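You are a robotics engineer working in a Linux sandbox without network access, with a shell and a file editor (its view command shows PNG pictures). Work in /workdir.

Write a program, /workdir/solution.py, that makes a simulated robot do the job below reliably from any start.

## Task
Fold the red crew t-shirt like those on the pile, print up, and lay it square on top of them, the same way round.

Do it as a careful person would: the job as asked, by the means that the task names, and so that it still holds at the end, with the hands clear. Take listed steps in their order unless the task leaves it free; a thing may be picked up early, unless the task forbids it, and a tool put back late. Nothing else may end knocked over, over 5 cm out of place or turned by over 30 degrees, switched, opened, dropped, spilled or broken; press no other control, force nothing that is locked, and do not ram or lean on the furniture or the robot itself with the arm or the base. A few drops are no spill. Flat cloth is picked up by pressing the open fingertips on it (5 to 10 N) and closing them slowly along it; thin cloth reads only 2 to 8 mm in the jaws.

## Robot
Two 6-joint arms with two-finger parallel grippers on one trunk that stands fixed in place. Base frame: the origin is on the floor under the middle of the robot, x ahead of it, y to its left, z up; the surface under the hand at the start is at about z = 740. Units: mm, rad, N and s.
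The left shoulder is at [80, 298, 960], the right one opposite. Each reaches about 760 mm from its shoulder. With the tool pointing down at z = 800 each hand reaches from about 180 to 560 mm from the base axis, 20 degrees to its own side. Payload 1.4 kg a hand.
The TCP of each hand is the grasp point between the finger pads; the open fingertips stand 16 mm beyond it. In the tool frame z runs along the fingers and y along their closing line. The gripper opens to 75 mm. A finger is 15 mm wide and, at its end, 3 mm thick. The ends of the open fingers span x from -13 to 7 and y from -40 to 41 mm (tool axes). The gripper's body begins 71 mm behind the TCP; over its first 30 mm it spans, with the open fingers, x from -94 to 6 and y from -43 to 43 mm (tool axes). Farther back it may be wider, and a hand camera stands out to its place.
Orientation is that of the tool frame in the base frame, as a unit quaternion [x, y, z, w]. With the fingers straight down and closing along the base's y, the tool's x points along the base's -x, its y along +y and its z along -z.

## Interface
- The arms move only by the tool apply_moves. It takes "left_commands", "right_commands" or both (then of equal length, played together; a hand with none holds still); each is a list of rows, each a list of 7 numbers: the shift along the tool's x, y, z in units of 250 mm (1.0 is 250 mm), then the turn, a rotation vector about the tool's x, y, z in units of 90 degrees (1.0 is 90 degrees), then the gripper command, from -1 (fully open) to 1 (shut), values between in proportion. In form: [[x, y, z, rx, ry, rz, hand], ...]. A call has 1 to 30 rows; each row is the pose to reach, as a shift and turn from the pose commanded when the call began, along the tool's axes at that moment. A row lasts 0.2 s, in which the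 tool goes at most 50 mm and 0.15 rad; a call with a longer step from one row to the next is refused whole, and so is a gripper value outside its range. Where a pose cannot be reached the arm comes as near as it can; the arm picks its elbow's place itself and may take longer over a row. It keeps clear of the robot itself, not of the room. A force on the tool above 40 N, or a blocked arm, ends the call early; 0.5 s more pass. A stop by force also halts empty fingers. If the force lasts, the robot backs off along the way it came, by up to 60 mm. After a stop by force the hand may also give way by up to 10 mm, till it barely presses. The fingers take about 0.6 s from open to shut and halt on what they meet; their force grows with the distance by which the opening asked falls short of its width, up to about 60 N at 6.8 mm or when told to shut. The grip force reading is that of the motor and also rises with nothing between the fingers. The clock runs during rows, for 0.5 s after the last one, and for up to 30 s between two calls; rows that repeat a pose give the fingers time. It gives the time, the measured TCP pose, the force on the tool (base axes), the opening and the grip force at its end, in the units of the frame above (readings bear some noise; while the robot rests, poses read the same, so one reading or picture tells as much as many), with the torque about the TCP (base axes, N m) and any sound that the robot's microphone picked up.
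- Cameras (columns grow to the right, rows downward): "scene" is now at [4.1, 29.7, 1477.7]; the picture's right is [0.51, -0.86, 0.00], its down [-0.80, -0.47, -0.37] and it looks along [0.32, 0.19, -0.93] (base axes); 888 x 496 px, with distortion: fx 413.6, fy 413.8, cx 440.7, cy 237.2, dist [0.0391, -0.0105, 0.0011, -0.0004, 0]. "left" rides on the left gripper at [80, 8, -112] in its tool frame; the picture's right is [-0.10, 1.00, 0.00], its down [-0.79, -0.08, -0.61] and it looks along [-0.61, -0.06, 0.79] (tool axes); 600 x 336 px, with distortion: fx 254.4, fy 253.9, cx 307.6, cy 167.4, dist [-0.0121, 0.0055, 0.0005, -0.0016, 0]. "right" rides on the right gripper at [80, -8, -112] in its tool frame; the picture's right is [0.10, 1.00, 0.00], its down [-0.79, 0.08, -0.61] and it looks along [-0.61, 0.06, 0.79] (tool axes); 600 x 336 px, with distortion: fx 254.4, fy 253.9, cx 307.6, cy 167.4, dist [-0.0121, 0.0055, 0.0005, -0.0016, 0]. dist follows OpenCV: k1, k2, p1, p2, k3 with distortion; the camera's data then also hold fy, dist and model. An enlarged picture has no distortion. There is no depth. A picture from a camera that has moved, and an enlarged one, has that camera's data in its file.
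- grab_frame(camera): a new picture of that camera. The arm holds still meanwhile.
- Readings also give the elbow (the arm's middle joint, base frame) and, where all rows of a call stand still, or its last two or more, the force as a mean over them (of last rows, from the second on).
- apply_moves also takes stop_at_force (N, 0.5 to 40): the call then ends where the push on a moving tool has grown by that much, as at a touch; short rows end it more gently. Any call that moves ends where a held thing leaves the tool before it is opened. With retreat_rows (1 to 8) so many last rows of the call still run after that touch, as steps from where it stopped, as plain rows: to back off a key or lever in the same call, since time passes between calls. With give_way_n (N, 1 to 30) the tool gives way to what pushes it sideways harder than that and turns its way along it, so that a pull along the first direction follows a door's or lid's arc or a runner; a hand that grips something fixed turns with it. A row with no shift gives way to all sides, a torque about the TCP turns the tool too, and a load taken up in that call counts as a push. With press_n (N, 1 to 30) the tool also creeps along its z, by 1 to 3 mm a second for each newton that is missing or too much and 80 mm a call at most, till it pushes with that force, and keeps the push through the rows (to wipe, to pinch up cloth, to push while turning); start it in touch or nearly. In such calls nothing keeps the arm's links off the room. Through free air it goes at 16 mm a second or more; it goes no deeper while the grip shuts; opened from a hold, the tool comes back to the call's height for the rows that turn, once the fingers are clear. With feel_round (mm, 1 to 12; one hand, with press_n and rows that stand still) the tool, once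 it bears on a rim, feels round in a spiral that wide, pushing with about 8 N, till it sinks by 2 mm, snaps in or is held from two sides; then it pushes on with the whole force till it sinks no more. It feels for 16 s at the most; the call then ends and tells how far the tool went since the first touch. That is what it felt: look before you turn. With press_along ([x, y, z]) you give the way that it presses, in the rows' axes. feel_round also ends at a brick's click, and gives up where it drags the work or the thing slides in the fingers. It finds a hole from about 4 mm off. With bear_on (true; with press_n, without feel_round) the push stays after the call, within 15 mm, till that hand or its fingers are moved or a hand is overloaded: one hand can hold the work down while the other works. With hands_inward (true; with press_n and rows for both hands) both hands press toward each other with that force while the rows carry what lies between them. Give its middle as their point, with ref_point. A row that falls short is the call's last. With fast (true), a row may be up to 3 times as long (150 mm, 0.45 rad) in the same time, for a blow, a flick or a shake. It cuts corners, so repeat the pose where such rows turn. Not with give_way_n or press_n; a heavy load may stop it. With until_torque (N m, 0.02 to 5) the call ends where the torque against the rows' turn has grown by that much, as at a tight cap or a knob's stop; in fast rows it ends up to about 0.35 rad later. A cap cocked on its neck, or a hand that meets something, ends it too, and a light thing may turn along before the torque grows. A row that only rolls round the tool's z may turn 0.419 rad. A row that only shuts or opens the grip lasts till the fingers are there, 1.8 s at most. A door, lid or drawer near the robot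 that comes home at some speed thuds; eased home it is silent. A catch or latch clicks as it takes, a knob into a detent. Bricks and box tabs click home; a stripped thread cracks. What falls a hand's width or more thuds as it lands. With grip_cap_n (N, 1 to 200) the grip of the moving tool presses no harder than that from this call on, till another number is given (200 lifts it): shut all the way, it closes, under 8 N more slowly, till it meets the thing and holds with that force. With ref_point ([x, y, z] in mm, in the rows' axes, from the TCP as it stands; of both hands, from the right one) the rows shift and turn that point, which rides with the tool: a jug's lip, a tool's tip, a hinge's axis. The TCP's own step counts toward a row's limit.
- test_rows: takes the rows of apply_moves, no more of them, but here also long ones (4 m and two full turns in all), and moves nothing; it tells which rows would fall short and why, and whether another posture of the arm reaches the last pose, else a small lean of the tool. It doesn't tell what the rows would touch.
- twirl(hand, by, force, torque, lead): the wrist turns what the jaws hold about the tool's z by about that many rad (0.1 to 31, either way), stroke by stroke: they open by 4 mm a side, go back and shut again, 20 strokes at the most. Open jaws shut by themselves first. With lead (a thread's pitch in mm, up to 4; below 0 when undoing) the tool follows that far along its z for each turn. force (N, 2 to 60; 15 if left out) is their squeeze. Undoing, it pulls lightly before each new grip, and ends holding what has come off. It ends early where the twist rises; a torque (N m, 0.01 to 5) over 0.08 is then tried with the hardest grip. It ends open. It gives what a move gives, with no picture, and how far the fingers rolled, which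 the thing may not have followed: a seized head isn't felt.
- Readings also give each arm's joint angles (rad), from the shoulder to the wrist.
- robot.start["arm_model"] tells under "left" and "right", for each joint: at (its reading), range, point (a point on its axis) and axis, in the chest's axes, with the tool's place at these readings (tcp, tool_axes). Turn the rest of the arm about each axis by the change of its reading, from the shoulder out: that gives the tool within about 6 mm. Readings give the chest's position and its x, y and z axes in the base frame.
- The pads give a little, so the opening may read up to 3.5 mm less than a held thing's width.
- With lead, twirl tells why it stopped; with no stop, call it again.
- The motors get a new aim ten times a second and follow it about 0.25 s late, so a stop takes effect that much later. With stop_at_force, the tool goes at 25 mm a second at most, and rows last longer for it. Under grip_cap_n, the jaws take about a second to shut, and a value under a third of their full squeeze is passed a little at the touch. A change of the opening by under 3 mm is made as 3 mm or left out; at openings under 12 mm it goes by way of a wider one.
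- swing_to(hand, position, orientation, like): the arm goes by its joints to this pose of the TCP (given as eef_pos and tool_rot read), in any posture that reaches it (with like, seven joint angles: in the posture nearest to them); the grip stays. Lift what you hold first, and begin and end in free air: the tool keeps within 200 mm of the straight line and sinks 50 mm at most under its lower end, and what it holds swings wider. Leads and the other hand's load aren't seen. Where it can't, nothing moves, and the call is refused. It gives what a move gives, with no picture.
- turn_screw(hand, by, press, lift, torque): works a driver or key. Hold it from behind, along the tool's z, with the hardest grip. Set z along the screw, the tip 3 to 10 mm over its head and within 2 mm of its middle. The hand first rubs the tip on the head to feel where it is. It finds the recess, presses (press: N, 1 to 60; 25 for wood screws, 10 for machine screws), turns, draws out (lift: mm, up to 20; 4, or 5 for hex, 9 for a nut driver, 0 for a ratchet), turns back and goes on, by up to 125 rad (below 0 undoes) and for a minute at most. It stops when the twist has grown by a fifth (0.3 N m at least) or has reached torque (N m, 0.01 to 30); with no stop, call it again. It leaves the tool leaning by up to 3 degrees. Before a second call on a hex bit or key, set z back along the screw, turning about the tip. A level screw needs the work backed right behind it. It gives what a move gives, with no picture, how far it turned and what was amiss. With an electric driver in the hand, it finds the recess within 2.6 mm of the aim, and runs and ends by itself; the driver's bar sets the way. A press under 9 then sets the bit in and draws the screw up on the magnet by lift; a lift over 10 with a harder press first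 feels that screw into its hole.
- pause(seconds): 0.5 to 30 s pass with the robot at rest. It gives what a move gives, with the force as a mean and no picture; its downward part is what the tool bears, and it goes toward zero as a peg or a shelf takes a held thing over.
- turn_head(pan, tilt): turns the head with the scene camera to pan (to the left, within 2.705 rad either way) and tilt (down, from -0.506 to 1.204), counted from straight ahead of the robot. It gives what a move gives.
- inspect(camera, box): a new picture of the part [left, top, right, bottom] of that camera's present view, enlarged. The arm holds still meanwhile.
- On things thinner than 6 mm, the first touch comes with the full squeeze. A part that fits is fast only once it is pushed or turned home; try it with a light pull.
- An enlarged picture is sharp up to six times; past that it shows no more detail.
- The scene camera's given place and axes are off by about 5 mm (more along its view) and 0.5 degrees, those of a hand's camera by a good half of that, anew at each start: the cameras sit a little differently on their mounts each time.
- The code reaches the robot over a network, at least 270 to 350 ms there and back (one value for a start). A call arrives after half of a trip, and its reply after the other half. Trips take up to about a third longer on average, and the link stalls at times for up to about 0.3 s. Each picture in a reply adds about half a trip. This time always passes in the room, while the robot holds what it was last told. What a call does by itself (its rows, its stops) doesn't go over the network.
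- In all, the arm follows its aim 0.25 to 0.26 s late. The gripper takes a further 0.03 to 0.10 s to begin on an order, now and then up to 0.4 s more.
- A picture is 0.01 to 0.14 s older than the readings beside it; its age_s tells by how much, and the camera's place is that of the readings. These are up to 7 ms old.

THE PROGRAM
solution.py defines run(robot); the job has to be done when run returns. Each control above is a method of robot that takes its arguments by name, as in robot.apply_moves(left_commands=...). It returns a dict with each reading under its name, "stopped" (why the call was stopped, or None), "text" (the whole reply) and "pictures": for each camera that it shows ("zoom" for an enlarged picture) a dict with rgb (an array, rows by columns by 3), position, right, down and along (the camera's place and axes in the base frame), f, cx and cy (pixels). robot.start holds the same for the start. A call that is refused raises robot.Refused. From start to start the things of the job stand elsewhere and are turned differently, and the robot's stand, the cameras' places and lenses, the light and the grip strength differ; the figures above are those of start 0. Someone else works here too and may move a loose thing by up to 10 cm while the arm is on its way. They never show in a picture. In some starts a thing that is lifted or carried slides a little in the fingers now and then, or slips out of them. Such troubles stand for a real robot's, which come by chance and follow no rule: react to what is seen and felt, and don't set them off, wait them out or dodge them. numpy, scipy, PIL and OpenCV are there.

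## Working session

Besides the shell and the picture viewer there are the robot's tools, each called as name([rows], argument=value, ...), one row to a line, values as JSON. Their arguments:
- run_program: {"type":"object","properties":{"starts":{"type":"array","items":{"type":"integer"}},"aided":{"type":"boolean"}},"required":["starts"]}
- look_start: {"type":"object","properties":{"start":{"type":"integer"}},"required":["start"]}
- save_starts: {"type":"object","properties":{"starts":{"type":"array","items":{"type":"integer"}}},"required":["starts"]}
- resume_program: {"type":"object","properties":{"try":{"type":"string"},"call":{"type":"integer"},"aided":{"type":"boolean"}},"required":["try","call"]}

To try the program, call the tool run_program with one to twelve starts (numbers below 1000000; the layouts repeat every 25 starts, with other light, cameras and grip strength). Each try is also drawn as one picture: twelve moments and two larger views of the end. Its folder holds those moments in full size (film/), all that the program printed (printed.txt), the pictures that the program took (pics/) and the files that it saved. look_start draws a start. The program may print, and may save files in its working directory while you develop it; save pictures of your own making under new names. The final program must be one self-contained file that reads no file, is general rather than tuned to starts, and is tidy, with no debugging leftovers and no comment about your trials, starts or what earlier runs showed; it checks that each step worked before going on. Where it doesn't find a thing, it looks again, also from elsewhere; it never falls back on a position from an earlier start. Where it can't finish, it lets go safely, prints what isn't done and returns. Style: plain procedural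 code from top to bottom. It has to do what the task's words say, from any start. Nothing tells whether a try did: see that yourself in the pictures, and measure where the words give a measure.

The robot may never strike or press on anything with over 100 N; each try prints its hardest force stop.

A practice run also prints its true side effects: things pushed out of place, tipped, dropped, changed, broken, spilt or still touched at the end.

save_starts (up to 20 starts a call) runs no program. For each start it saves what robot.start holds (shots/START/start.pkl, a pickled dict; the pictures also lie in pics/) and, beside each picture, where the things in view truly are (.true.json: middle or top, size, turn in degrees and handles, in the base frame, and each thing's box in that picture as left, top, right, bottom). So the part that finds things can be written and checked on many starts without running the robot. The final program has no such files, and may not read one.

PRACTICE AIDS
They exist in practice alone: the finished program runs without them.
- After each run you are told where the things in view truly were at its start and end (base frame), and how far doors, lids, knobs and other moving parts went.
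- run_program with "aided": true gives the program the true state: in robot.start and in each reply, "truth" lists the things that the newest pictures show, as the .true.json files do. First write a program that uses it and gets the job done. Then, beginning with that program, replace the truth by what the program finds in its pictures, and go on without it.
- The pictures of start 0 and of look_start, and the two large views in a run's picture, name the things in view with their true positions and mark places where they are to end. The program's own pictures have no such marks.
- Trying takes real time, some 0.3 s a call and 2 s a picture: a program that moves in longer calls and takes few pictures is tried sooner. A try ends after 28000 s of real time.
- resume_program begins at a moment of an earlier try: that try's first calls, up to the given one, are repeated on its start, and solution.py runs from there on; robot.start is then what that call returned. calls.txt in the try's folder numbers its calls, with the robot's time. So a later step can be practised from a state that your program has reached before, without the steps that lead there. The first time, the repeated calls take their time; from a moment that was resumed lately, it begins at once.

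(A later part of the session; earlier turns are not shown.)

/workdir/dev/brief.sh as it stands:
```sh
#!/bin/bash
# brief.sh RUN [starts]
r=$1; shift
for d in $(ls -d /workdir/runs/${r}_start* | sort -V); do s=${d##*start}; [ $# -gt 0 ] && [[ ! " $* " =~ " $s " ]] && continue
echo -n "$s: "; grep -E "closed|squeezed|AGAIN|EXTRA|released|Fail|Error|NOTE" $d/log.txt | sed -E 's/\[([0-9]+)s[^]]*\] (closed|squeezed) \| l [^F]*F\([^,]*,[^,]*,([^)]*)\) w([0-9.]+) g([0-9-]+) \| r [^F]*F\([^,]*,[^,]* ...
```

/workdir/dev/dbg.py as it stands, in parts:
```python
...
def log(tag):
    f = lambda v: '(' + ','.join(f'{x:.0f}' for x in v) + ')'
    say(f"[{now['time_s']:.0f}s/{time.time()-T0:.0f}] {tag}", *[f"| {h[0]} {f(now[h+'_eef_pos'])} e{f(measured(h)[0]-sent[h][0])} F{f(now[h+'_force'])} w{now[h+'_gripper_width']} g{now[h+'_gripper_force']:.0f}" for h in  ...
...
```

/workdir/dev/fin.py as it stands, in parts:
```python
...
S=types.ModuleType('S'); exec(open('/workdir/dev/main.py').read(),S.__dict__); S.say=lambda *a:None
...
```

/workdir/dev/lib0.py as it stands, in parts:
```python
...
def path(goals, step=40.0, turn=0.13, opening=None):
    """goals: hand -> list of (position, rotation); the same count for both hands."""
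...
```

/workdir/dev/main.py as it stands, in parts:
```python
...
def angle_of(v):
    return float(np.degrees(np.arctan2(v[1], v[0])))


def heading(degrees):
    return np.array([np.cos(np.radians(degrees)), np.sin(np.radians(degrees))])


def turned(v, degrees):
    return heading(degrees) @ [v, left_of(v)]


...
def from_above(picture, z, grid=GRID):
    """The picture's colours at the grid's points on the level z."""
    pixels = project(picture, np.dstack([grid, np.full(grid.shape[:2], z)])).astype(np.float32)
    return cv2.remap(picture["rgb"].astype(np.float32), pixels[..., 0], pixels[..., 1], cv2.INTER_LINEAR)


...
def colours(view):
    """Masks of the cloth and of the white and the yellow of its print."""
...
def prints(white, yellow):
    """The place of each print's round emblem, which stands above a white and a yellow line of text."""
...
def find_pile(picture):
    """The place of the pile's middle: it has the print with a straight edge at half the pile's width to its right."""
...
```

```bash
cd /workdir; bash dev/brief.sh 025; python3 dev/fin.py 025
```

```text
14: NOTE spread True @18 4.0(8N,g47) 4.5(6N,g52)    EXTRA stopped in row 17 (right hand): the arm was blocked; the commanded pose is now the measured one {} | NOTE halve NOTE flaw left [1. 0. 1.] [-0.3  0.3  1.5] 1 NOTE flaw right [-3. -6. -6.] [3.1 1.9 1.4] 6 @54 3.1(7N,g52) 3.6(7N,g42) | NOTE level 741.7 8 NOTE slid [-11.  20.] -3 NOTE flaw left [ 4.  1. -1.] [-0.7  0.4  2.2] 3 NOTE flaw right [-5. -6. -2.] [ 6.3  0.9 -0.4] 2 @120 3.8(10N,g52) 5.7(10N,g46) | NOTE check [-5.  8.] 7 [ 182. -201.  146. -145.] NOTE level 738.3 5 NOTE slid [6. 1.] -6 NOTE level 740.7 5 NOTE slid [ 5. -7.] -5 
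18: NOTE spread True @17 3.8(8N,g60) 6.1(7N,g52) | NOTE halve NOTE flaw left [-1.  0. -1.] [1.8 1.  1.5] 1 NOTE flaw right [ 4. -1.  1.] [-0.9  0.4  2.2] 0 @52 2.7(8N,g60) 2.7(9N,g60) | NOTE level 744.2 8 NOTE slid [ 13. -32.] 3 NOTE flaw left [12.  3. -2.] [4.8 0.1 1.5] 3 NOTE flaw right [-4.  2. -9.] [-2.5  2.7  3.6] 4 @118 3.0(9N,g60) 4.9(10N,g58) | NOTE check [5. 9.] 2 [ 192. -201.  161. -177.] NOTE level 742.5 6 NOTE slid [1. 0.] -1 NOTE level 740.8 5    EXTRA stopped in row 2 (right hand): the force on the tool passed its limit at 40 N (the readings are from after the stop); the commanded pose is n NOTE slid [ -1. 108.] -16 NOTE level 740.8 5 NOTE slid [ 2. -7.] 3 
26: NOTE spread True @17 4.1(5N,g57) 6.4(8N,g46) | NOTE halve NOTE flaw left [ 3. -0. -3.] [ 1.   0.1 -2. ] 1 NOTE flaw right [-2.  1.  4.] [-1.8  0.1 -1.3] 0 @55 3.2(7N,g58) 2.9(9N,g58) | NOTE level 746.0 8 NOTE slid [  7. -19.] 9 NOTE level 760.4 13 NOTE slid [8. 2.] 1 NOTE flaw left [ 9.  0. -0.] [ 2.9 -0.5 -2.9] 1 NOTE flaw right [-0.  3. -5.] [-2.   1.7 -2.8] 1 @143 3.9(10N,g45) 5.2(9N,g54) | NOTE check [-9. 13.] 4 [ 178. -197.  154. -190.] NOTE level 745.3 6 NOTE slid [  6. -19.] 2 NOTE level 741.4 6 NOTE slid [  3. -33.] 0 NOTE level 747.0 8 NOTE slid [  3. -32.] 0 NOTE level 747.0 9 NOTE slid [  3. -32.] 0 
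28: NOTE spread True @15 3.6(8N,g30) 7.8(8N,g48) | NOTE halve NOTE flaw left [2. 5. 5.] [-3.5  0.4 -1.8] 2 NOTE flaw right [ 6. -1. -1.] [-1.1  1.2 -1.4] 1 @58 3.4(9N,g22) 5.8(9N,g6) | NOTE level 744.0 7 NOTE slid [-20.  -2.] -5 NOTE flaw left [ 3.  7. -1.] [-2.9 -0.  -1.4] 2 NOTE flaw right [ 5.  1. -3.] [-1.2  1.8 -1. ] 1 @126 4.3(10N,g15) 6.5(7N,g15) | NOTE check [-4.  3.] 5 [ 178. -203.  147. -148.] NOTE level 743.0 4 NOTE slid [  8. -13.] -4 NOTE level 741.0 6 NOTE slid [32. -5.] -10 NOTE level 744.2 7 NOTE slid [-12. -11.] -3 
29: NOTE spread True @17 3.7(12N,g51) 8.7(5N,g42) | NOTE halve NOTE flaw left [ 3.  1. -0.] [-1.4  0.4 -1.9] 1 NOTE flaw right [ 4. -0. -0.] [-2.3  0.6  0.1] 0 @51 2.8(9N,g52) 3.4(8N,g53) | NOTE level 740.3 5 NOTE slid [-6.  2.] 0 NOTE flaw left [ 4.  0. -3.] [-0.7  0.3 -2.5] 3 NOTE flaw right [ 5.  3. -7.] [-2.1  2.2 -0.6] 1 @112 3.4(8N,g58) 6.2(8N,g45) | NOTE check [-1.  2.] 4 [ 183. -202.  150. -151.] NOTE level 741.4 6 NOTE slid [ 3. -9.] -3 NOTE level 740.9 4 NOTE slid [12. -5.] -3 
30: NOTE spread True @17 4.1(10N,g56) 7.8(9N,g42) | NOTE halve NOTE flaw left [ 2.  1. -2.] [ 0.  -0.6 -2.7] 1 NOTE flaw right [ 6. -2. -6.] [ 0.9  1.5 -0. ] 1 @55 2.9(9N,g56) 3.2(7N,g56) | NOTE level 741.6 5 NOTE slid [-15.  12.] -3 NOTE flaw left [ 7.  3. -7.] [ 1.8  0.5 -4.2] 2 NOTE flaw right [ 7.  1. -5.] [ 1.9  1.9 -1.1] 1 @118 4.1(7N,g44) 5.5(11N,g49) | NOTE check [-6.  7.] 2 [ 187. -203.  151. -149.] NOTE level 740.4 6 NOTE slid [  3. -12.] -3 NOTE level 739.2 3 NOTE slid [ 19. -11.] -6 
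31: NOTE spread True @16 3.2(10N,g50) 6.2(6N,g39) | NOTE halve NOTE flaw left [ 1. -4. -2.] [0.1 1.9 2.9] 1 NOTE flaw right [ 1.  1. -1.] [ 0.1 -0.6  2.9] 1 @54 3.9(9N,g6) 2.7(9N,g50) | NOTE level 742.7 6 NOTE slid [-14.  13.] 1 NOTE flaw left [7. 2. 5.] [ 3.4 -0.   2. ] 3 NOTE flaw right [ 5.  0. -4.] [-0.6  0.2  2.4] 2 @122 3.6(9N,g50) 6.0(8N,g13) | NOTE check [-7.  5.] 6 [ 185. -203.  140. -153.] NOTE level 743.6 7 NOTE slid [  9. -10.] -1 NOTE level 743.0 6 NOTE slid [20. -7.] -11 NOTE level 744.1 6 NOTE slid [-6. -5.] -3 
32: NOTE spread True @17 4.0(6N,g58) 8.6(8N,g39) | NOTE halve NOTE flaw left [ 0.  1. -1.] [0.9 0.2 1.2] 0 NOTE flaw right [ 3. -1. -0.] [-0.8  0.5  1.6] 1 @51 3.1(10N,g47) 2.9(9N,g59) | NOTE level 744.2 9 NOTE slid [ 3. -2.] 3 NOTE flaw left [ 9.  1. -0.] [ 1.2 -0.3  0.2] 2 NOTE flaw right [ 5.  3. -8.] [-1.4  2.2  1.9] 2 @115 4.1(10N,g49) 5.6(8N,g50) | NOTE check [-4.  3.] 1 [ 186. -196.  149. -149.] NOTE level 742.1 5 NOTE slid [4. 3.] 2 NOTE level 739.6 5 NOTE slid [  3. -11.] 2 
33: NOTE spread True @16 3.2(3N,g43) 9.1(8N,g37) | NOTE halve NOTE flaw left [ 2. -1. -1.] [0.4 2.6 1.2] 11 NOTE flaw right [-0. -1.  0.] [-0.3  0.4 -0.5] 1 @54 3.0(7N,g54) 3.0(10N,g54) | NOTE level 744.5 6 NOTE slid [3. 0.] 2 NOTE flaw left [ 7. -1. -1.] [1.8 2.9 0.9] 1 NOTE flaw right [  6.   1. -10.] [ 0.7  1.3 -2.6] 2 @116 3.6(9N,g43) 4.9(6N,g50) | NOTE check [-6.  5.] 4 [ 173. -194.  144. -145.] NOTE level 740.6 6 NOTE slid [2. 3.] 1 NOTE level 740.9 6 NOTE slid [-3. -9.] 0 
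35: NOTE spread True @17 4.0(8N,g54) 6.1(8N,g48) | NOTE halve NOTE flaw left [ 1. -2.  0.] [0.2 0.7 2.4] 1 NOTE flaw right [ 7.  2. -0.] [0.5 0.5 1. ] 1 @51 3.0(9N,g55) 3.4(8N,g54) | NOTE level 741.6 6 NOTE slid [-4.  3.] 1 NOTE flaw left [8. 1. 1.] [ 0.8 -0.8  3.4] 2 NOTE flaw right [ 5.  6. -6.] [-0.4  2.2  0.2] 1 @112 4.2(8N,g51) 5.4(9N,g50)    EXTRA None {'left hand out of reach, approached as far as the arm can': "row 16 (row 16: the arm can't take that pose from this posture; short by 7    EXTRA None {'left hand out of reach, approached as far as the arm can': "row 5 (row 5: the arm would meet the robot's body; short by 2.0 mm and 0.1 | NOTE check [-4.  1.] 1 [ 185. -200.  149. -145.] NOTE level 741.8 3 NOTE slid [ -1. -13.] -1 NOTE level 740.7 6 NOTE slid [  6. -15.] 0 
36: NOTE spread True @18 3.9(9N,g55) 8.1(5N,g43) | NOTE halve NOTE flaw left [ 0. -1. -0.] [-0.3  0.5 -0.1] 2 NOTE flaw right [ 4. -0. -0.] [-0.7  1.1 -1.5] 1 @52 3.0(7N,g55) 3.0(9N,g59) | NOTE level 739.8 6 NOTE slid [-3. 10.] 0 NOTE flaw left [ 4. -0. -2.] [ 0.6 -0.3  0.2] 2 NOTE flaw right [ 5. -1. -3.] [ 0.5  0.9 -1.7] 1 @114 3.3(10N,g56) 5.1(9N,g53) | NOTE check [ 0. -1.] 5 [ 181. -199.  152. -150.] NOTE level 742.3 5 NOTE slid [-2. -6.] -1 NOTE level 742.7 6 NOTE slid [ 2. -0.] -1 
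38: NOTE spread True @18 3.8(9N,g59) 6.9(5N,g41) | NOTE halve NOTE flaw left [2. 1. 0.] [-0.4 -0.1 -0.9] 1 NOTE flaw right [ 4. -2. -2.] [-0.6  0.6  0.2] 0 @57 3.4(8N,g55) 2.3(8N,g58) | NOTE level 740.9 5 NOTE slid [-5. 11.] 1 NOTE flaw left [ 7. -2. -6.] [ 0.9 -0.2 -1.9] 3 NOTE flaw right [ 8.  0. -8.] [-0.2  1.4 -0.5] 1 @121 3.4(12N,g59) 4.8(8N,g52) | NOTE check [-1.  4.] 2 [ 195. -200.  152. -146.] NOTE level 741.9 6 NOTE slid [ 2. -9.] -1 NOTE level 741.6 6 NOTE slid [  8. -13.] -3 Traceback (most recent call last):
  File "/workdir/dev/fin.py", line 15, in <module>
    c0,up=next(p for p in (S.find_pile(cs[k-j]) for j in (2,3,1,4,5)) if p); c=cs[min(k+int(os.environ.get('K',0)),len(cs)-1)]
          ~~~~^^^^^^^^^^^^^^^^^^^^^^^^^^^^^^^^^^^^^^^^^^^^^^^^^^^^^^^^^^^^^
StopIteration
```

```bash
cd /workdir && python3 - <<'E'
s=open('/workdir/dev/fin.py').read()
s=s.replace("    c0,up=next(p for p in (S.find_pile(cs[k-j]) for j in (2,3,1,4,5)) if p); c=cs[min(k+int(os.environ.get('K',0)),len(cs)-1)]",
"""    t=re.findall(r'TARGET (.*)',open(d+'/log.txt').read()) if os.path.exists(d+'/log.txt') else []
    if t: t=[float(v) for v in t[-1].split()]; c0,up=np.array(t[:2]),S.heading(t[2])
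    else: c0,up=next(p for p in (S.find_pile(cs[k-j]) for j in (2,3,1,4,5,6,7,8,9)) if p)
    c=cs[k]
    if os.environ.get('END'):
        big=lambda c:S.prints(*S.colours(S.from_above(c,794))[1:])[0]
        b,a=big(cs[k]),big(cs[-1]); tn=S.angle_of(a[1])-S.angle_of(b[1]); c0,up=a[0]+S.turned(c0-b[0],tn),S.turned(up,tn); c=cs[-1]""")
open('/workdir/dev/fin.py','w').write(s)
E
python3 dev/fin.py 025; for s in 18 26 14 28; do echo == $s; grep -E "skim|level|slid|yaw" runs/025_start$s/log.txt | sed 's/skim //; s/   truth //' | uniq | tr '\n' '|' | sed 's/NOTE level/\nlevel/g'; echo; done
```

```text
== 18
{centre: [509, -495, 749], yaw: -87}|{centre: [506, -504, 769], yaw: -85}|{centre: [509, -495, 749], yaw: -87}|{centre: [506, -504, 769], yaw: -85}|{centre: [509, -495, 749], yaw: -87}|
level 744.2 8|5.6 -1.0 0|3.6 -1.5 -1|10.6 -1.1 1|15.1 -3.8 2|15.1 -7.0 5|16.6 -7.0 4|16.1 -7.0 5|16.8 -7.0 5|NOTE slid [ 13. -32.] 3|{centre: [522, -316, 769], yaw: -125}|{centre: [507, -336, 749], yaw: -120}|{centre: [522, -316, 769], yaw: -125}|{centre: [507, -336, 749], yaw: -120}|
level 742.5 6|9.8 -1.0 2|1.4 -3.4 -2|6.3 -2.0 0|1.8 -2.8 2|2.3 -1.6 1|1.3 -0.6 -1|2.9 0.8 -1|6.7 1.5 0|NOTE slid [1. 0.] -1|{centre: [509, -389, 769], yaw: -99}|{centre: [506, -399, 749], yaw: -103}|
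level 740.8 5|13.8 -1.0 1|NOTE slid [ -1. 108.] -16|{centre: [509, -389, 769], yaw: -99}|{centre: [506, -399, 749], yaw: -103}|
level 740.8 5|5.7 -1.0 1|0.7 -1.5 0|2.2 0.2 -1|2.2 1.2 -2|2.0 2.3 -1|1.6 3.0 -1|0.8 3.0 0|3.0 3.0 0|{centre: [510, -490, 769], yaw: -81}|{centre: [509, -488, 749], yaw: -84}|NOTE slid [ 2. -7.] 3|
== 26
{centre: [532, -471, 749], yaw: -92}|{centre: [527, -475, 769], yaw: -89}|{centre: [532, -471, 749], yaw: -92}|{centre: [527, -475, 769], yaw: -89}|{centre: [532, -471, 749], yaw: -92}|
level 746.0 8|3.0 -1.0 1|3.0 -0.3 0|13.7 0.3 0|15.3 -3.8 8|16.3 -7.0 4|16.2 -7.0 7|15.2 -7.0 7|16.4 -7.0 5|NOTE slid [  7. -19.] 9|{centre: [527, -343, 749], yaw: -115}|{centre: [546, -304, 769], yaw: -123}|
level 760.4 13|13.5 -1.0 2|12.8 -5.0 4|12.6 -7.0 5|13.0 -7.0 5|12.6 -7.0 6|13.1 -7.0 4|12.8 -7.0 4|13.6 -7.0 3|NOTE slid [8. 2.] 1|{centre: [569, -272, 769], yaw: -131}|{centre: [542, -309, 749], yaw: -123}|{centre: [569, -272, 769], yaw: -131}|{centre: [542, -309, 749], yaw: -123}|
level 745.3 6|11.9 -1.0 -2|7.5 -4.3 1|6.1 -5.7 1|7.0 -6.4 -2|4.4 -7.0 1|1.5 -6.9 0|0.5 -5.6 -2|7.5 -3.8 1|NOTE slid [  6. -19.] 2|{centre: [547, -358, 769], yaw: -102}|{centre: [540, -379, 749], yaw: -104}|
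level 741.4 6|7.5 -1.0 0|4.0 -2.4 0|2.3 -2.1 -2|1.0 -1.1 -1|1.4 0.4 -1|2.4 1.8 0|2.7 2.8 1|8.0 3.0 0|NOTE slid [  3. -33.] 0|{centre: [533, -467, 769], yaw: -89}|{centre: [532, -476, 749], yaw: -93}|
level 747.0 8|3.9 -1.0 0|2.0 -0.7 -1|9.3 0.4 0|2.2 -1.8 1|9.5 -0.7 -1|5.2 -3.0 1|9.1 -3.3 0|0.5 -5.4 1|NOTE slid [  3. -32.] 0|{centre: [533, -466, 769], yaw: -89}|{centre: [532, -475, 749], yaw: -93}|
level 747.0 9|1.9 -1.0 1|2.0 0.2 0|4.4 1.3 0|5.1 1.3 0|10.0 1.1 0|5.7 -1.4 1|9.3 -1.9 0|1.1 -4.1 0|NOTE slid [  3. -32.] 0|
== 14
{centre: [422, -346, 769], yaw: -80}|{centre: [424, -334, 749], yaw: -82}|{centre: [422, -346, 769], yaw: -80}|{centre: [424, -334, 749], yaw: -82}|{centre: [422, -346, 769], yaw: -80}|{centre: [424, -334, 749], yaw: -82}|{centre: [422, -346, 769], yaw: -80}|{centre: [424, -334, 749], yaw: -82}|{centre: [422, -346, 769], yaw: -80}|{centre: [424, -334, 749], yaw: -82}|
level 741.7 8|7.0 -1.0 2|1.4 -2.1 2|2.1 -0.7 -1|4.2 0.4 -2|5.2 0.5 0|5.7 0.2 0|4.8 -0.3 1|3.7 -0.4 -1|NOTE slid [-11.  20.] -3|{centre: [467, -216, 769], yaw: -119}|{centre: [459, -214, 749], yaw: -118}|{centre: [467, -216, 769], yaw: -119}|{centre: [459, -214, 749], yaw: -118}|{centre: [467, -216, 769], yaw: -119}|{centre: [459, -214, 749], yaw: -118}|
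level 738.3 5|7.7 -1.0 0|5.0 -2.5 1|4.0 -2.7 0|-0.7 -2.5 -2|3.8 -0.1 0|4.0 0.2 -2|3.9 0.4 0|6.9 0.7 0|NOTE slid [6. 1.] -6|{centre: [448, -265, 769], yaw: -100}|{centre: [447, -274, 749], yaw: -100}|
level 740.7 5|6.8 -1.0 1|1.9 -2.0 -1|2.4 -0.8 1|2.2 0.1 0|2.3 1.1 -2|2.1 2.1 0|3.2 3.0 0|7.2 3.0 -1|{centre: [430, -342, 769], yaw: -84}|{centre: [429, -339, 749], yaw: -85}|NOTE slid [ 5. -7.] -5|
== 28
{centre: [393, -484, 769], yaw: -72}|{centre: [393, -482, 749], yaw: -74}|{centre: [393, -484, 769], yaw: -72}|{centre: [393, -482, 749], yaw: -74}|{centre: [393, -484, 769], yaw: -72}|{centre: [393, -482, 749], yaw: -74}|{centre: [393, -484, 769], yaw: -72}|{centre: [393, -482, 749], yaw: -74}|{centre: [393, -484, 769], yaw: -72}|{centre: [393, -482, 749], yaw: -74}|{centre: [393, -484, 769], yaw: -72}|{centre: [393, -482, 749], yaw: -74}|
level 744.0 7|9.4 -1.0 0|1.4 -3.2 0|3.4 -1.8 -2|3.6 -1.3 0|4.8 -0.9 2|3.9 -1.0 0|5.0 -0.8 0|3.5 -1.0 -1|NOTE slid [-20.  -2.] -5|{centre: [495, -290, 769], yaw: -133}|{centre: [481, -289, 749], yaw: -131}|{centre: [495, -290, 769], yaw: -133}|{centre: [481, -289, 749], yaw: -131}|{centre: [495, -290, 769], yaw: -133}|{centre: [481, -289, 749], yaw: -131}|
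level 743.0 4|11.8 -1.0 0|6.7 -4.3 0|7.5 -5.3 0|5.4 -6.6 0|0.6 -7.0 1|0.9 -5.2 -1|2.5 -3.6 -2|7.1 -2.7 -1|{centre: [447, -366, 769], yaw: -97}|{centre: [446, -376, 749], yaw: -98}|NOTE slid [  8. -13.] -4|{centre: [447, -366, 769], yaw: -97}|{centre: [446, -376, 749], yaw: -98}|{centre: [447, -366, 769], yaw: -97}|{centre: [446, -376, 749], yaw: -98}|
level 741.0 6|10.7 -1.0 1|2.6 -3.8 -1|2.4 -2.9 -2|2.5 -2.0 0|3.7 -1.1 -1|3.8 -0.7 -1|3.5 -0.4 -1|6.4 0.0 -2|{centre: [431, -471, 769], yaw: -86}|{centre: [429, -471, 749], yaw: -87}|NOTE slid [32. -5.] -10|{centre: [431, -471, 769], yaw: -86}|{centre: [429, -471, 749], yaw: -87}|{centre: [431, -471, 769], yaw: -86}|{centre: [429, -471, 749], yaw: -87}|
level 744.2 7|6.7 -1.0 -2|10.6 -2.0 -1|10.7 -4.8 0|9.4 -7.0 2|8.6 -7.0 1|7.8 -7.0 1|9.2 -7.0 0|1.6 -7.0 0|{centre: [385, -473, 769], yaw: -72}|{centre: [393, -476, 749], yaw: -77}|NOTE slid [-12. -11.] -3|
```

View /tmp/a.png

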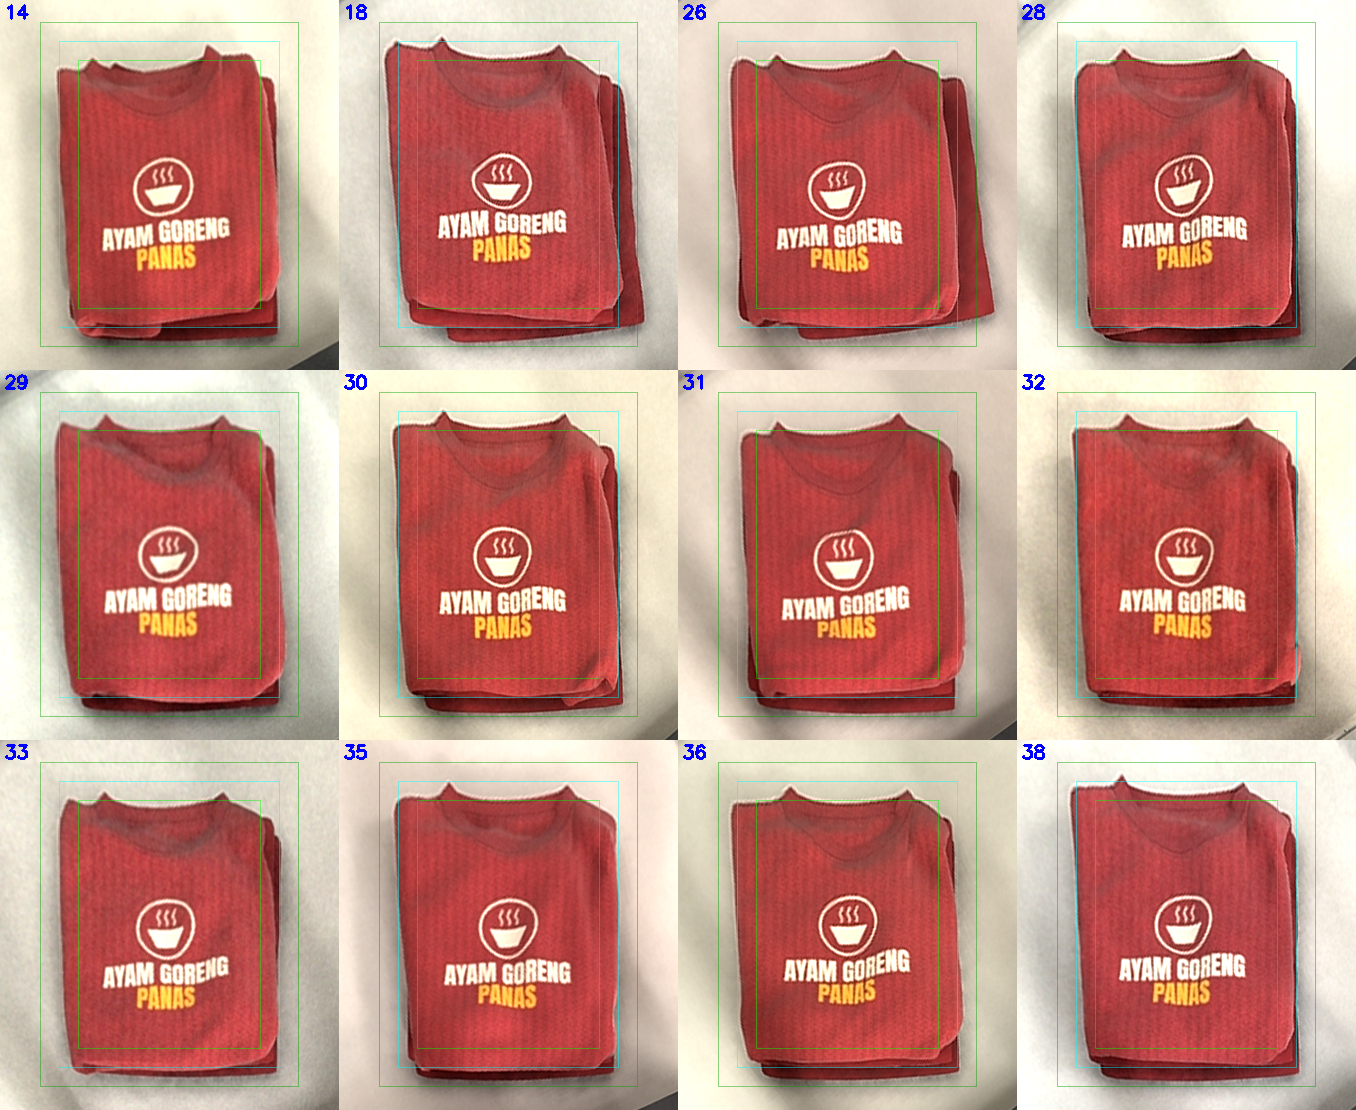

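```bash
cd /workdir && grep -vE "own_corners|skim|yaw|disturbed" runs/025_start26/log.txt | grep -E "camera|pile|TARGET|slid|check" | cut -c1-200; tail -12 runs/025_start28/calls.txt; tail -22 runs/025_start28/log.txt | cut -c1-200
```

```text
camera [ 159.5  414.   890.   159.5 -417.   890. ] [ 0.29  0.11 -0.98  0.16 -0.15  0.04] 0.5543118274709515
pile (([ 526.01, -473.91]), 0.489380259996298) 12.481786265714103
pile (([ 525.82, -473.83]), 0.8104147142856255) 12.427428250111982
pile (([ 525.86, -474.27]), 0.4571351787156099) 12.51707777063728
NOTE slid [  7. -19.] 9
pile None 45.0
NOTE slid [8. 2.] 1
pile None 45.0
TARGET 557.6 -278.1 -41.3367093268162
NOTE check [-9. 13.] 4 [ 178. -197.  154. -190.]
NOTE slid [  6. -19.] 2
NOTE slid [  3. -33.] 0
NOTE slid [  3. -32.] 0
NOTE slid [  3. -32.] 0
116 249.1 s apply_moves
117 250.3 s apply_moves
118 251.7 s apply_moves
119 253.0 s apply_moves
120 254.2 s apply_moves
121 255.3 s apply_moves
122 256.4 s apply_moves
123 257.5 s apply_moves
124 259.0 s apply_moves
125 261.0 s apply_moves
126 264.5 s apply_moves
127 264.9 s inspect
   truth {centre: [429, -471, 749], yaw: -87}
NOTE slid [32. -5.] -10
   truth {centre: [398, -478, 791], corners: [[250, -601, 798], [574, -595, 784], [553, -321, 780], [225, -370, 800]], top_z: 817, own_corners: [[530, -434, 781], [521, -489, 785], [451, -405, 789], [
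   truth {centre: [431, -471, 769], yaw: -86}
   truth {centre: [429, -471, 749], yaw: -87}
   truth {centre: [398, -478, 791], corners: [[250, -601, 798], [574, -595, 784], [553, -321, 780], [225, -370, 800]], top_z: 817, own_corners: [[530, -434, 781], [521, -489, 785], [451, -405, 789], [
   truth {centre: [431, -471, 769], yaw: -86}
   truth {centre: [429, -471, 749], yaw: -87}
disturbed 0.0
NOTE level 744.2 7
skim 6.7 -1.0 -2
skim 10.6 -2.0 -1
skim 10.7 -4.8 0
skim 9.4 -7.0 2
skim 8.6 -7.0 1
skim 7.8 -7.0 1
skim 9.2 -7.0 0
skim 1.6 -7.0 0
   truth {centre: [355, -487, 791], corners: [[258, -651, 799], [554, -557, 784], [467, -298, 780], [161, -424, 800]], top_z: 817, own_corners: [[471, -412, 781], [476, -468, 785], [388, -404, 789], [
   truth {centre: [385, -473, 769], yaw: -72}
   truth {centre: [393, -476, 749], yaw: -77}
NOTE slid [-12. -11.] -3
```

View /workdir/runs/025_start28/film.png

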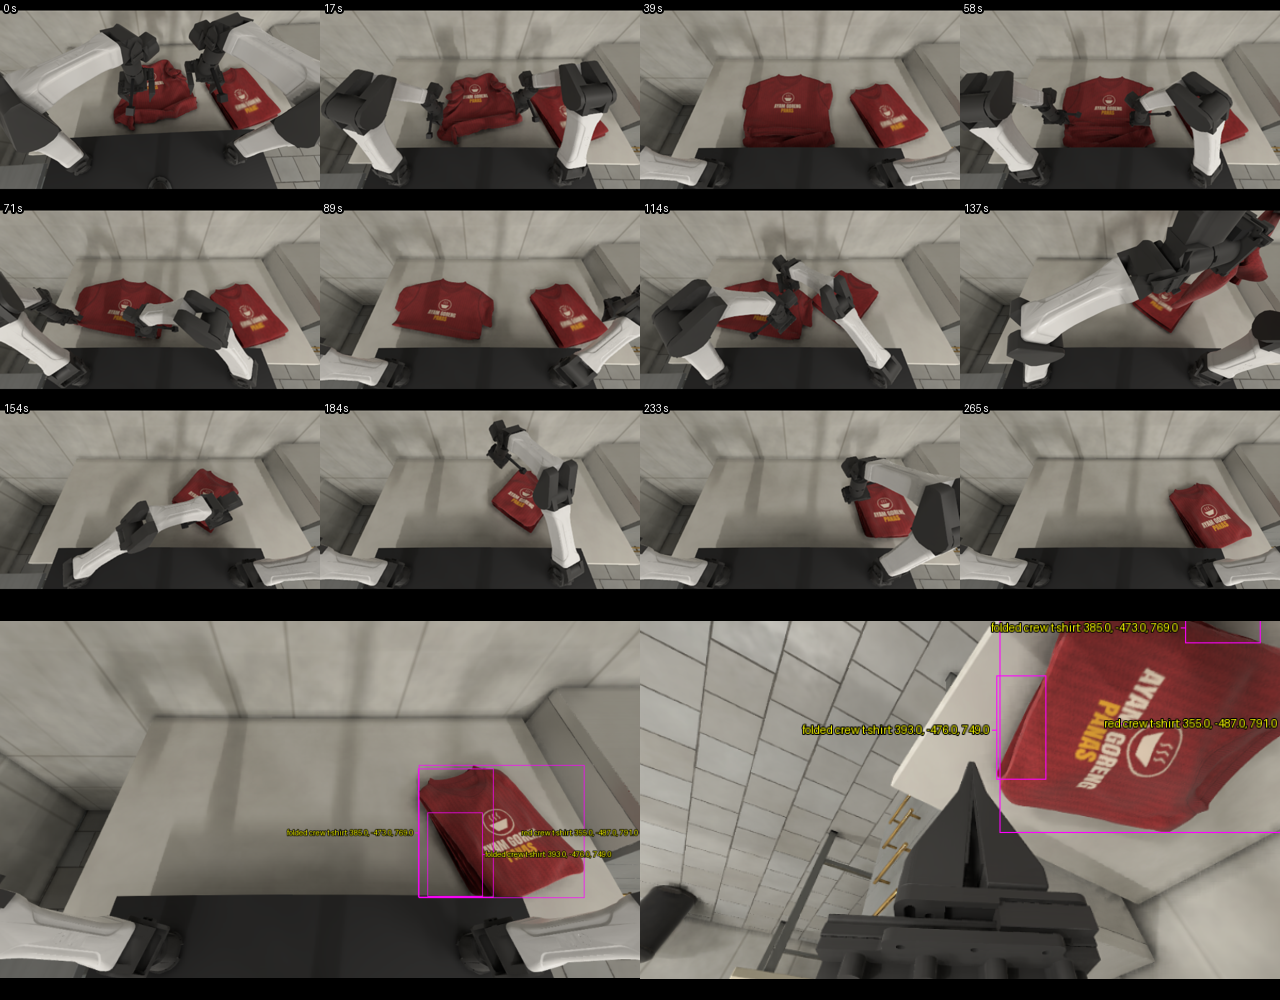

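```bash
cd /workdir && cat dev/tru.py; python3 dev/tru.py 025; END=1 python3 dev/fin.py 025
```

```text
"""true bundle in the true pile frame"""
import sys,re,glob,numpy as np
run=sys.argv[1]
for d in sorted(glob.glob(f'/workdir/runs/{run}_start*'),key=lambda d:int(d.split('start')[1])):
    L=open(d+'/log.txt').read().split('\n'); k=[i for i,l in enumerate(L) if 'NOTE check' in l]
    if not k: continue
    for k in k:
        sh=[l for l in L[:k] if 'own_corners' in l]
        if not sh: continue
        sh=sh[-1]; pl=[l for l in L[:k+4] if re.search(r'769\], yaw',l)][-1]
        num=lambda key,l:np.array(eval(re.search(key+r': (\[.*?\])(, [a-z]|\})',l).group(1)),float)
        c=num('centre',pl)[:2]; a=np.radians(float(re.search(r'yaw: (-?\d+)',pl).group(1))+90); up=np.array([np.cos(a),np.sin(a)]); M=np.array([up,[-up[1],up[0]]])
        f=lambda P:' '.join('(%4.0f,%4.0f)'%tuple(M@(p[:2]-c)) for p in np.atleast_2d(P))
        cs=num(' corners',sh); r=(cs[:,:2]-c)@M.T; cs=cs[np.argsort(np.arctan2(r[:,1],r[:,0]))]
        print('%3s'%d.split('start')[1],'NR FR FL NL',f(cs),'neck',f(num('neck',sh)),'hem',f(num('own_corners',sh)[:2]),'slv',f(num('own_corners',sh)[2:]),re.search(r'top_z: (\d+)',sh).group(1),L[k][11:])
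 14 NR FR FL NL (-153,-132) ( 150,-108) ( 138, 145) (-192, 119) neck ( 149,  24) hem (  87, -16) ( 125, -59) slv (  26,  54) (  16, -69) 816 [-5.  8.] 7 [ 182. -201.  146. -145.]
 18 NR FR FL NL (-169,-132) ( 179, -69) ( 169, 146) (-158, 133) neck ( 162,  11) hem ( 169, 110) (  76,  18) slv (  -7,  68) (  61, -44) 814 [5. 9.] 2 [ 192. -201.  161. -177.]
 26 NR FR FL NL (-182,-146) ( 137,-134) ( 139, 131) (-192, 109) neck ( 151,   1) hem ( 125,  53) (  73, -38) slv (   9,  42) (  37, -81) 823 [-9. 13.] 4 [ 178. -197.  154. -190.]
 28 NR FR FL NL (-188,-114) ( 136,-129) ( 141, 138) (-197, 119) neck ( 158,   4) hem ( 102,  34) (  90, -20) slv (  26,  68) (  31, -64) 816 [-4.  3.] 5 [ 178. -203.  147. -148.]
 29 NR FR FL NL (-188,-127) ( 147,-117) ( 148, 142) (-190, 120) neck ( 161,   7) hem ( 115,  62) (  70, -17) slv (   6,  60) (  52, -58) 820 [-1.  2.] 4 [ 183. -202.  150. -151.]
 30 NR FR FL NL (-181,-134) ( 182, -75) ( 146, 148) (-185, 125) neck ( 165,   6) hem ( 127,  58) (  73, -11) slv (  13,  66) (  46, -62) 818 [-6.  7.] 2 [ 187. -203.  151. -149.]
 31 NR FR FL NL (-166,-140) ( 133,-135) ( 142, 133) (-187, 110) neck ( 157,  10) hem ( 118,  26) (  87, -32) slv (  10,  46) (  21, -89) 823 [-7.  5.] 6 [ 185. -203.  140. -153.]
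 32 NR FR FL NL (-180,-133) ( 131,-133) ( 149, 145) (-183, 124) neck ( 163,  -2) hem ( 133,  64) (  89, -33) slv (  15,  54) (  51, -64) 819 [-4.  3.] 1 [ 186. -196.  149. -149.]
 33 NR FR FL NL (-187,-121) ( 136,-115) ( 138, 142) (-197, 123) neck ( 154,   8) hem (  97,  24) (  60, -42) slv (  12,  65) (  37, -61) 821 [-6.  5.] 4 [ 173. -194.  144. -145.]
 35 NR FR FL NL (-180,-128) ( 135,-133) ( 146, 144) (-187, 119) neck ( 161,   0) hem ( 103,  45) (  73, -61) slv (  37,  53) (  50, -56) 817 [-4.  1.] 1 [ 185. -200.  149. -145.]
 36 NR FR FL NL (-158,-141) ( 176, -82) ( 148, 143) (-187, 123) neck ( 160,  -1) hem ( 114,  48) (  45, -33) slv (  14,  52) (  49, -55) 818 [ 0. -1.] 5 [ 181. -199.  152. -150.]
 38 NR FR FL NL (-175,-124) ( 126,-136) ( 147, 145) (-178, 124) neck ( 165,   5) hem ( 134,  52) (  89, -25) slv (  21,  66) (  50, -66) 815 [-1.  4.] 2 [ 195. -200.  152. -146.]
```

View /tmp/a.png

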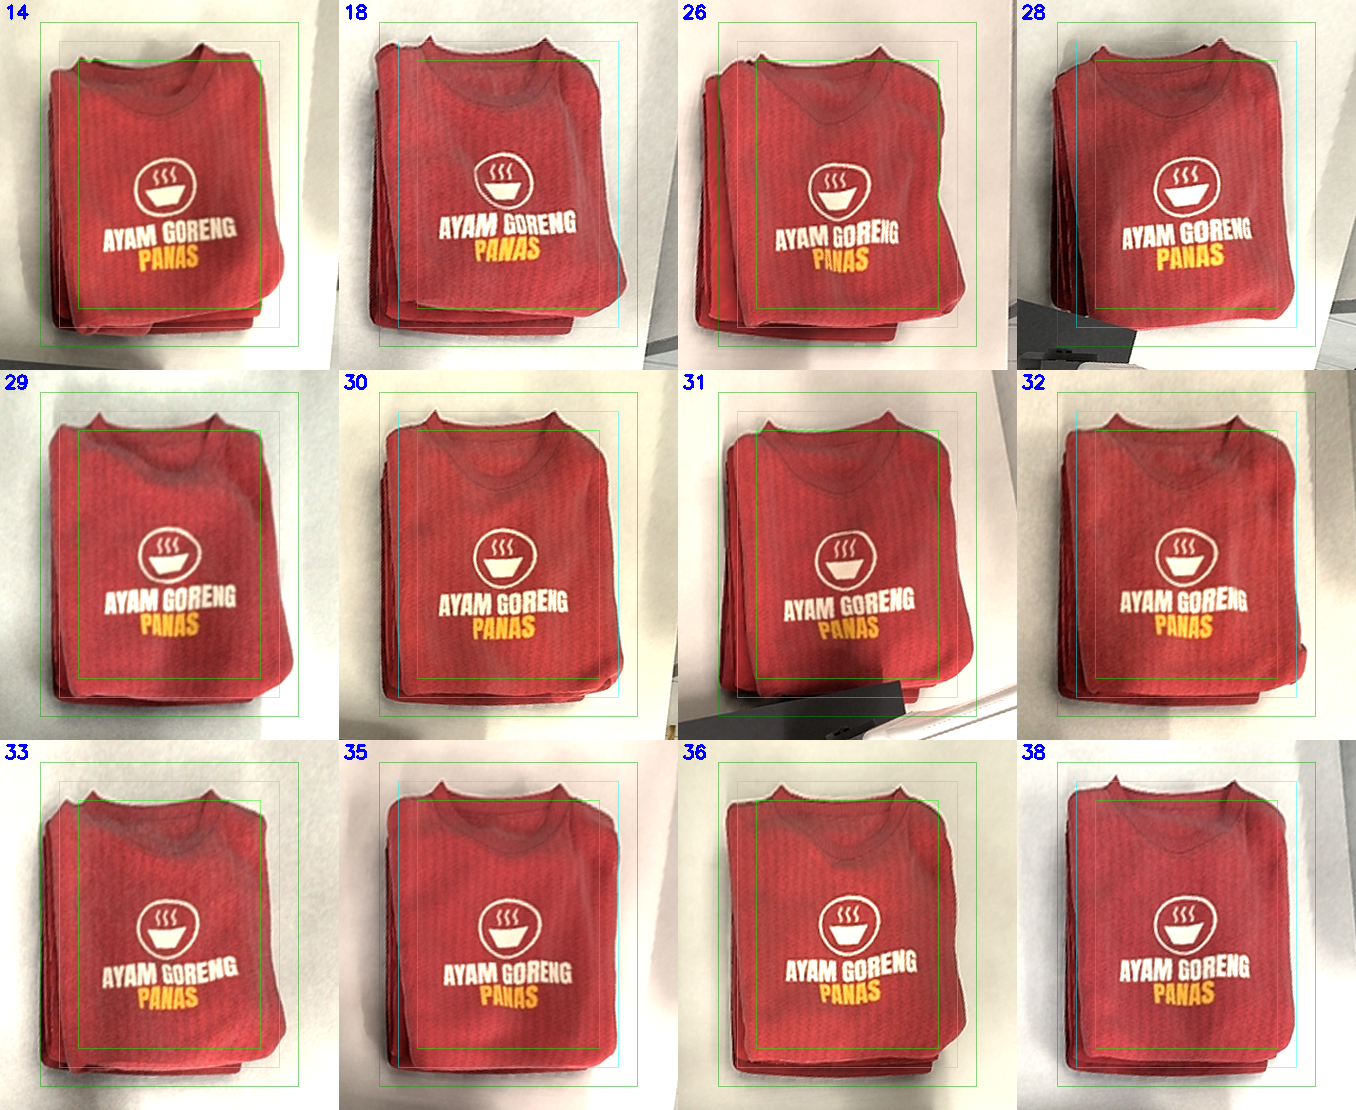

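```bash
cd /workdir && cat > dev/tru2.py <<'E'
"""true bundle in the true pile frame, at every look after it was laid"""
import sys,re,glob,numpy as np
run=sys.argv[1]
num=lambda key,l:np.array(eval(re.search(key+r': (\[.*?\])(, [a-z]|\})',l).group(1)),float)
for d in sorted(glob.glob(f'/workdir/runs/{run}_start*'),key=lambda d:int(d.split('start')[1])):
    L=open(d+'/log.txt').read().split('\n'); k=[i for i,l in enumerate(L) if 'NOTE check' in l]
    if not k: continue
    last=None
    for l in L[k[0]:]:
        if 'own_corners' in l: sh=l
        if re.search(r'769\], yaw',l) and l!=last:
            last=l
            c=num('centre',l)[:2]; a=np.radians(float(re.search(r'yaw: (-?\d+)',l).group(1))+90); up=np.array([np.cos(a),np.sin(a)]); M=np.array([up,[-up[1],up[0]]])
            f=lambda P:' '.join('(%4.0f,%4.0f)'%tuple(M@(p[:2]-c)) for p in np.atleast_2d(P))
            cs=num(' corners',sh); r=(cs[:,:2]-c)@M.T; cs=cs[np.argsort(np.arctan2(r[:,1],r[:,0]))]
            print('%3s'%d.split('start')[1],'c',f(num('centre',sh)),'NR FR FL NL',f(cs),'neck',f(num('neck',sh)),'hem',f(num('own_corners',sh)[:2]),re.search(r'top_z: (\d+)',sh).group(1))
    print()
E
python3 dev/tru2.py 025
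```

```text
 14 c ( -25,  -0) NR FR FL NL (-153,-132) ( 150,-108) ( 138, 145) (-192, 119) neck ( 149,  24) hem (  87, -16) ( 125, -59) 816
 14 c ( -24,  -0) NR FR FL NL (-151,-133) ( 152,-107) ( 138, 145) (-192, 116) neck ( 150,  24) hem (  87, -16) ( 126, -58) 816
 14 c ( -25,  -1) NR FR FL NL (-153,-133) ( 149,-109) ( 139, 143) (-192, 118) neck ( 149,  24) hem (  87, -17) ( 124, -59) 816

 18 c ( -17,   9) NR FR FL NL (-169,-132) ( 179, -69) ( 169, 146) (-158, 133) neck ( 162,  11) hem ( 169, 110) (  76,  18) 814
 18 c ( -17,   5) NR FR FL NL (-170,-134) ( 136,-124) ( 170, 143) (-156, 130) neck ( 163,   7) hem ( 171, 105) (  78,  14) 814
 18 c ( -16,  -0) NR FR FL NL (-166,-144) ( 183, -74) ( 168, 144) (-159, 121) neck ( 164,   5) hem ( 171, 106) (  78,  11) 814

 26 c ( -33, -15) NR FR FL NL (-182,-146) ( 137,-134) ( 139, 131) (-192, 109) neck ( 151,   1) hem ( 125,  53) (  73, -38) 823
 26 c ( -33, -20) NR FR FL NL (-181,-152) ( 140,-138) ( 138, 129) (-192, 102) neck ( 153,  -2) hem ( 124,  50) (  73, -41) 822
 26 c ( -34, -28) NR FR FL NL (-182,-161) ( 140,-146) ( 137, 121) (-193,  93) neck ( 152, -11) hem ( 124,  42) (  73, -49) 821
 26 c ( -33, -28) NR FR FL NL (-181,-161) ( 139,-146) ( 137, 121) (-193,  93) neck ( 152, -11) hem ( 124,  42) (  73, -48) 821

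 28 c ( -32,  -1) NR FR FL NL (-188,-114) ( 136,-129) ( 141, 138) (-197, 119) neck ( 158,   4) hem ( 102,  34) (  90, -20) 816
 28 c ( -33,  -4) NR FR FL NL (-188,-118) ( 136,-131) ( 139, 135) (-199, 115) neck ( 157,   2) hem ( 101,  32) (  88, -22) 817
 28 c ( -33,  -5) NR FR FL NL (-190,-117) ( 134,-134) ( 132, 141) (-198, 115) neck ( 156,   0) hem ( 101,  30) (  89, -24) 817
 28 c ( -33,  -4) NR FR FL NL (-176,-130) ( 135,-132) ( 132, 141) (-198, 116) neck ( 157,   2) hem ( 101,  31) (  88, -23) 817

 29 c ( -31,  -2) NR FR FL NL (-188,-127) ( 147,-117) ( 148, 142) (-190, 120) neck ( 161,   7) hem ( 115,  62) (  70, -17) 820
 29 c ( -31,  -4) NR FR FL NL (-186,-131) ( 149,-117) ( 146, 142) (-193, 114) neck ( 162,   7) hem ( 113,  62) (  70, -18) 820

 30 c ( -25,   1) NR FR FL NL (-181,-134) ( 182, -75) ( 146, 148) (-185, 125) neck ( 165,   6) hem ( 127,  58) (  73, -11) 818
 30 c ( -26,  -1) NR FR FL NL (-181,-138) ( 182, -74) ( 145, 147) (-186, 121) neck ( 165,   6) hem ( 126,  57) (  73, -12) 818
 30 c ( -25,  -2) NR FR FL NL (-180,-139) ( 182, -75) ( 144, 148) (-187, 120) neck ( 166,   6) hem ( 126,  57) (  73, -12) 818

 31 c ( -30, -10) NR FR FL NL (-166,-140) ( 133,-135) ( 142, 133) (-187, 110) neck ( 157,  10) hem ( 118,  26) (  87, -32) 823
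 31 c ( -30, -12) NR FR FL NL (-166,-144) ( 135,-136) ( 140, 133) (-189, 107) neck ( 156,   9) hem ( 119,  26) (  87, -32) 823
 31 c ( -30, -13) NR FR FL NL (-168,-144) ( 133,-139) ( 141, 130) (-188, 107) neck ( 156,   6) hem ( 118,  23) (  86, -34) 823
 31 c ( -30, -12) NR FR FL NL (-166,-145) ( 134,-137) ( 139, 131) (-189, 106) neck ( 156,   8) hem ( 117,  25) (  86, -34) 823

 32 c ( -24,  -4) NR FR FL NL (-180,-133) ( 131,-133) ( 149, 145) (-183, 124) neck ( 163,  -2) hem ( 133,  64) (  89, -33) 819
 32 c ( -24,  -7) NR FR FL NL (-178,-138) ( 135,-134) ( 147, 145) (-185, 120) neck ( 163,  -2) hem ( 133,  64) (  90, -33) 818
 32 c ( -24, -11) NR FR FL NL (-177,-145) ( 136,-137) ( 145, 142) (-187, 113) neck ( 163,  -5) hem ( 132,  61) (  90, -37) 818

 33 c ( -34,   2) NR FR FL NL (-187,-121) ( 136,-115) ( 138, 142) (-197, 123) neck ( 154,   8) hem (  97,  24) (  60, -42) 821
 33 c ( -34,  -1) NR FR FL NL (-187,-124) ( 138,-117) ( 138, 138) (-197, 121) neck ( 156,   6) hem (  97,  21) (  61, -45) 821
 33 c ( -34,  -7) NR FR FL NL (-185,-131) ( 140,-120) ( 136, 136) (-199, 113) neck ( 156,   2) hem (  97,  17) (  60, -49) 821

 35 c ( -28,  -1) NR FR FL NL (-180,-128) ( 135,-133) ( 146, 144) (-187, 119) neck ( 161,   0) hem ( 103,  45) (  73, -61) 817
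 35 c ( -28,  -5) NR FR FL NL (-177,-135) ( 137,-135) ( 143, 144) (-189, 112) neck ( 162,   0) hem ( 103,  43) (  74, -63) 817

 36 c ( -26,   0) NR FR FL NL (-158,-141) ( 176, -82) ( 148, 143) (-187, 123) neck ( 160,  -1) hem ( 114,  48) (  45, -33) 818
 36 c ( -27,  -2) NR FR FL NL (-157,-144) ( 177, -81) ( 145, 145) (-189, 119) neck ( 161,   0) hem ( 113,  49) (  44, -32) 818

 38 c ( -20,   1) NR FR FL NL (-175,-124) ( 126,-136) ( 147, 145) (-178, 124) neck ( 165,   5) hem ( 134,  52) (  89, -25) 815
 38 c ( -20,  -2) NR FR FL NL (-176,-127) ( 127,-139) ( 147, 142) (-179, 120) neck ( 164,   2) hem ( 133,  49) (  88, -29) 814
 38 c ( -20,  -3) NR FR FL NL (-173,-129) ( 130,-138) ( 146, 142) (-180, 118) neck ( 164,   3) hem ( 132,  50) (  89, -28) 814
```

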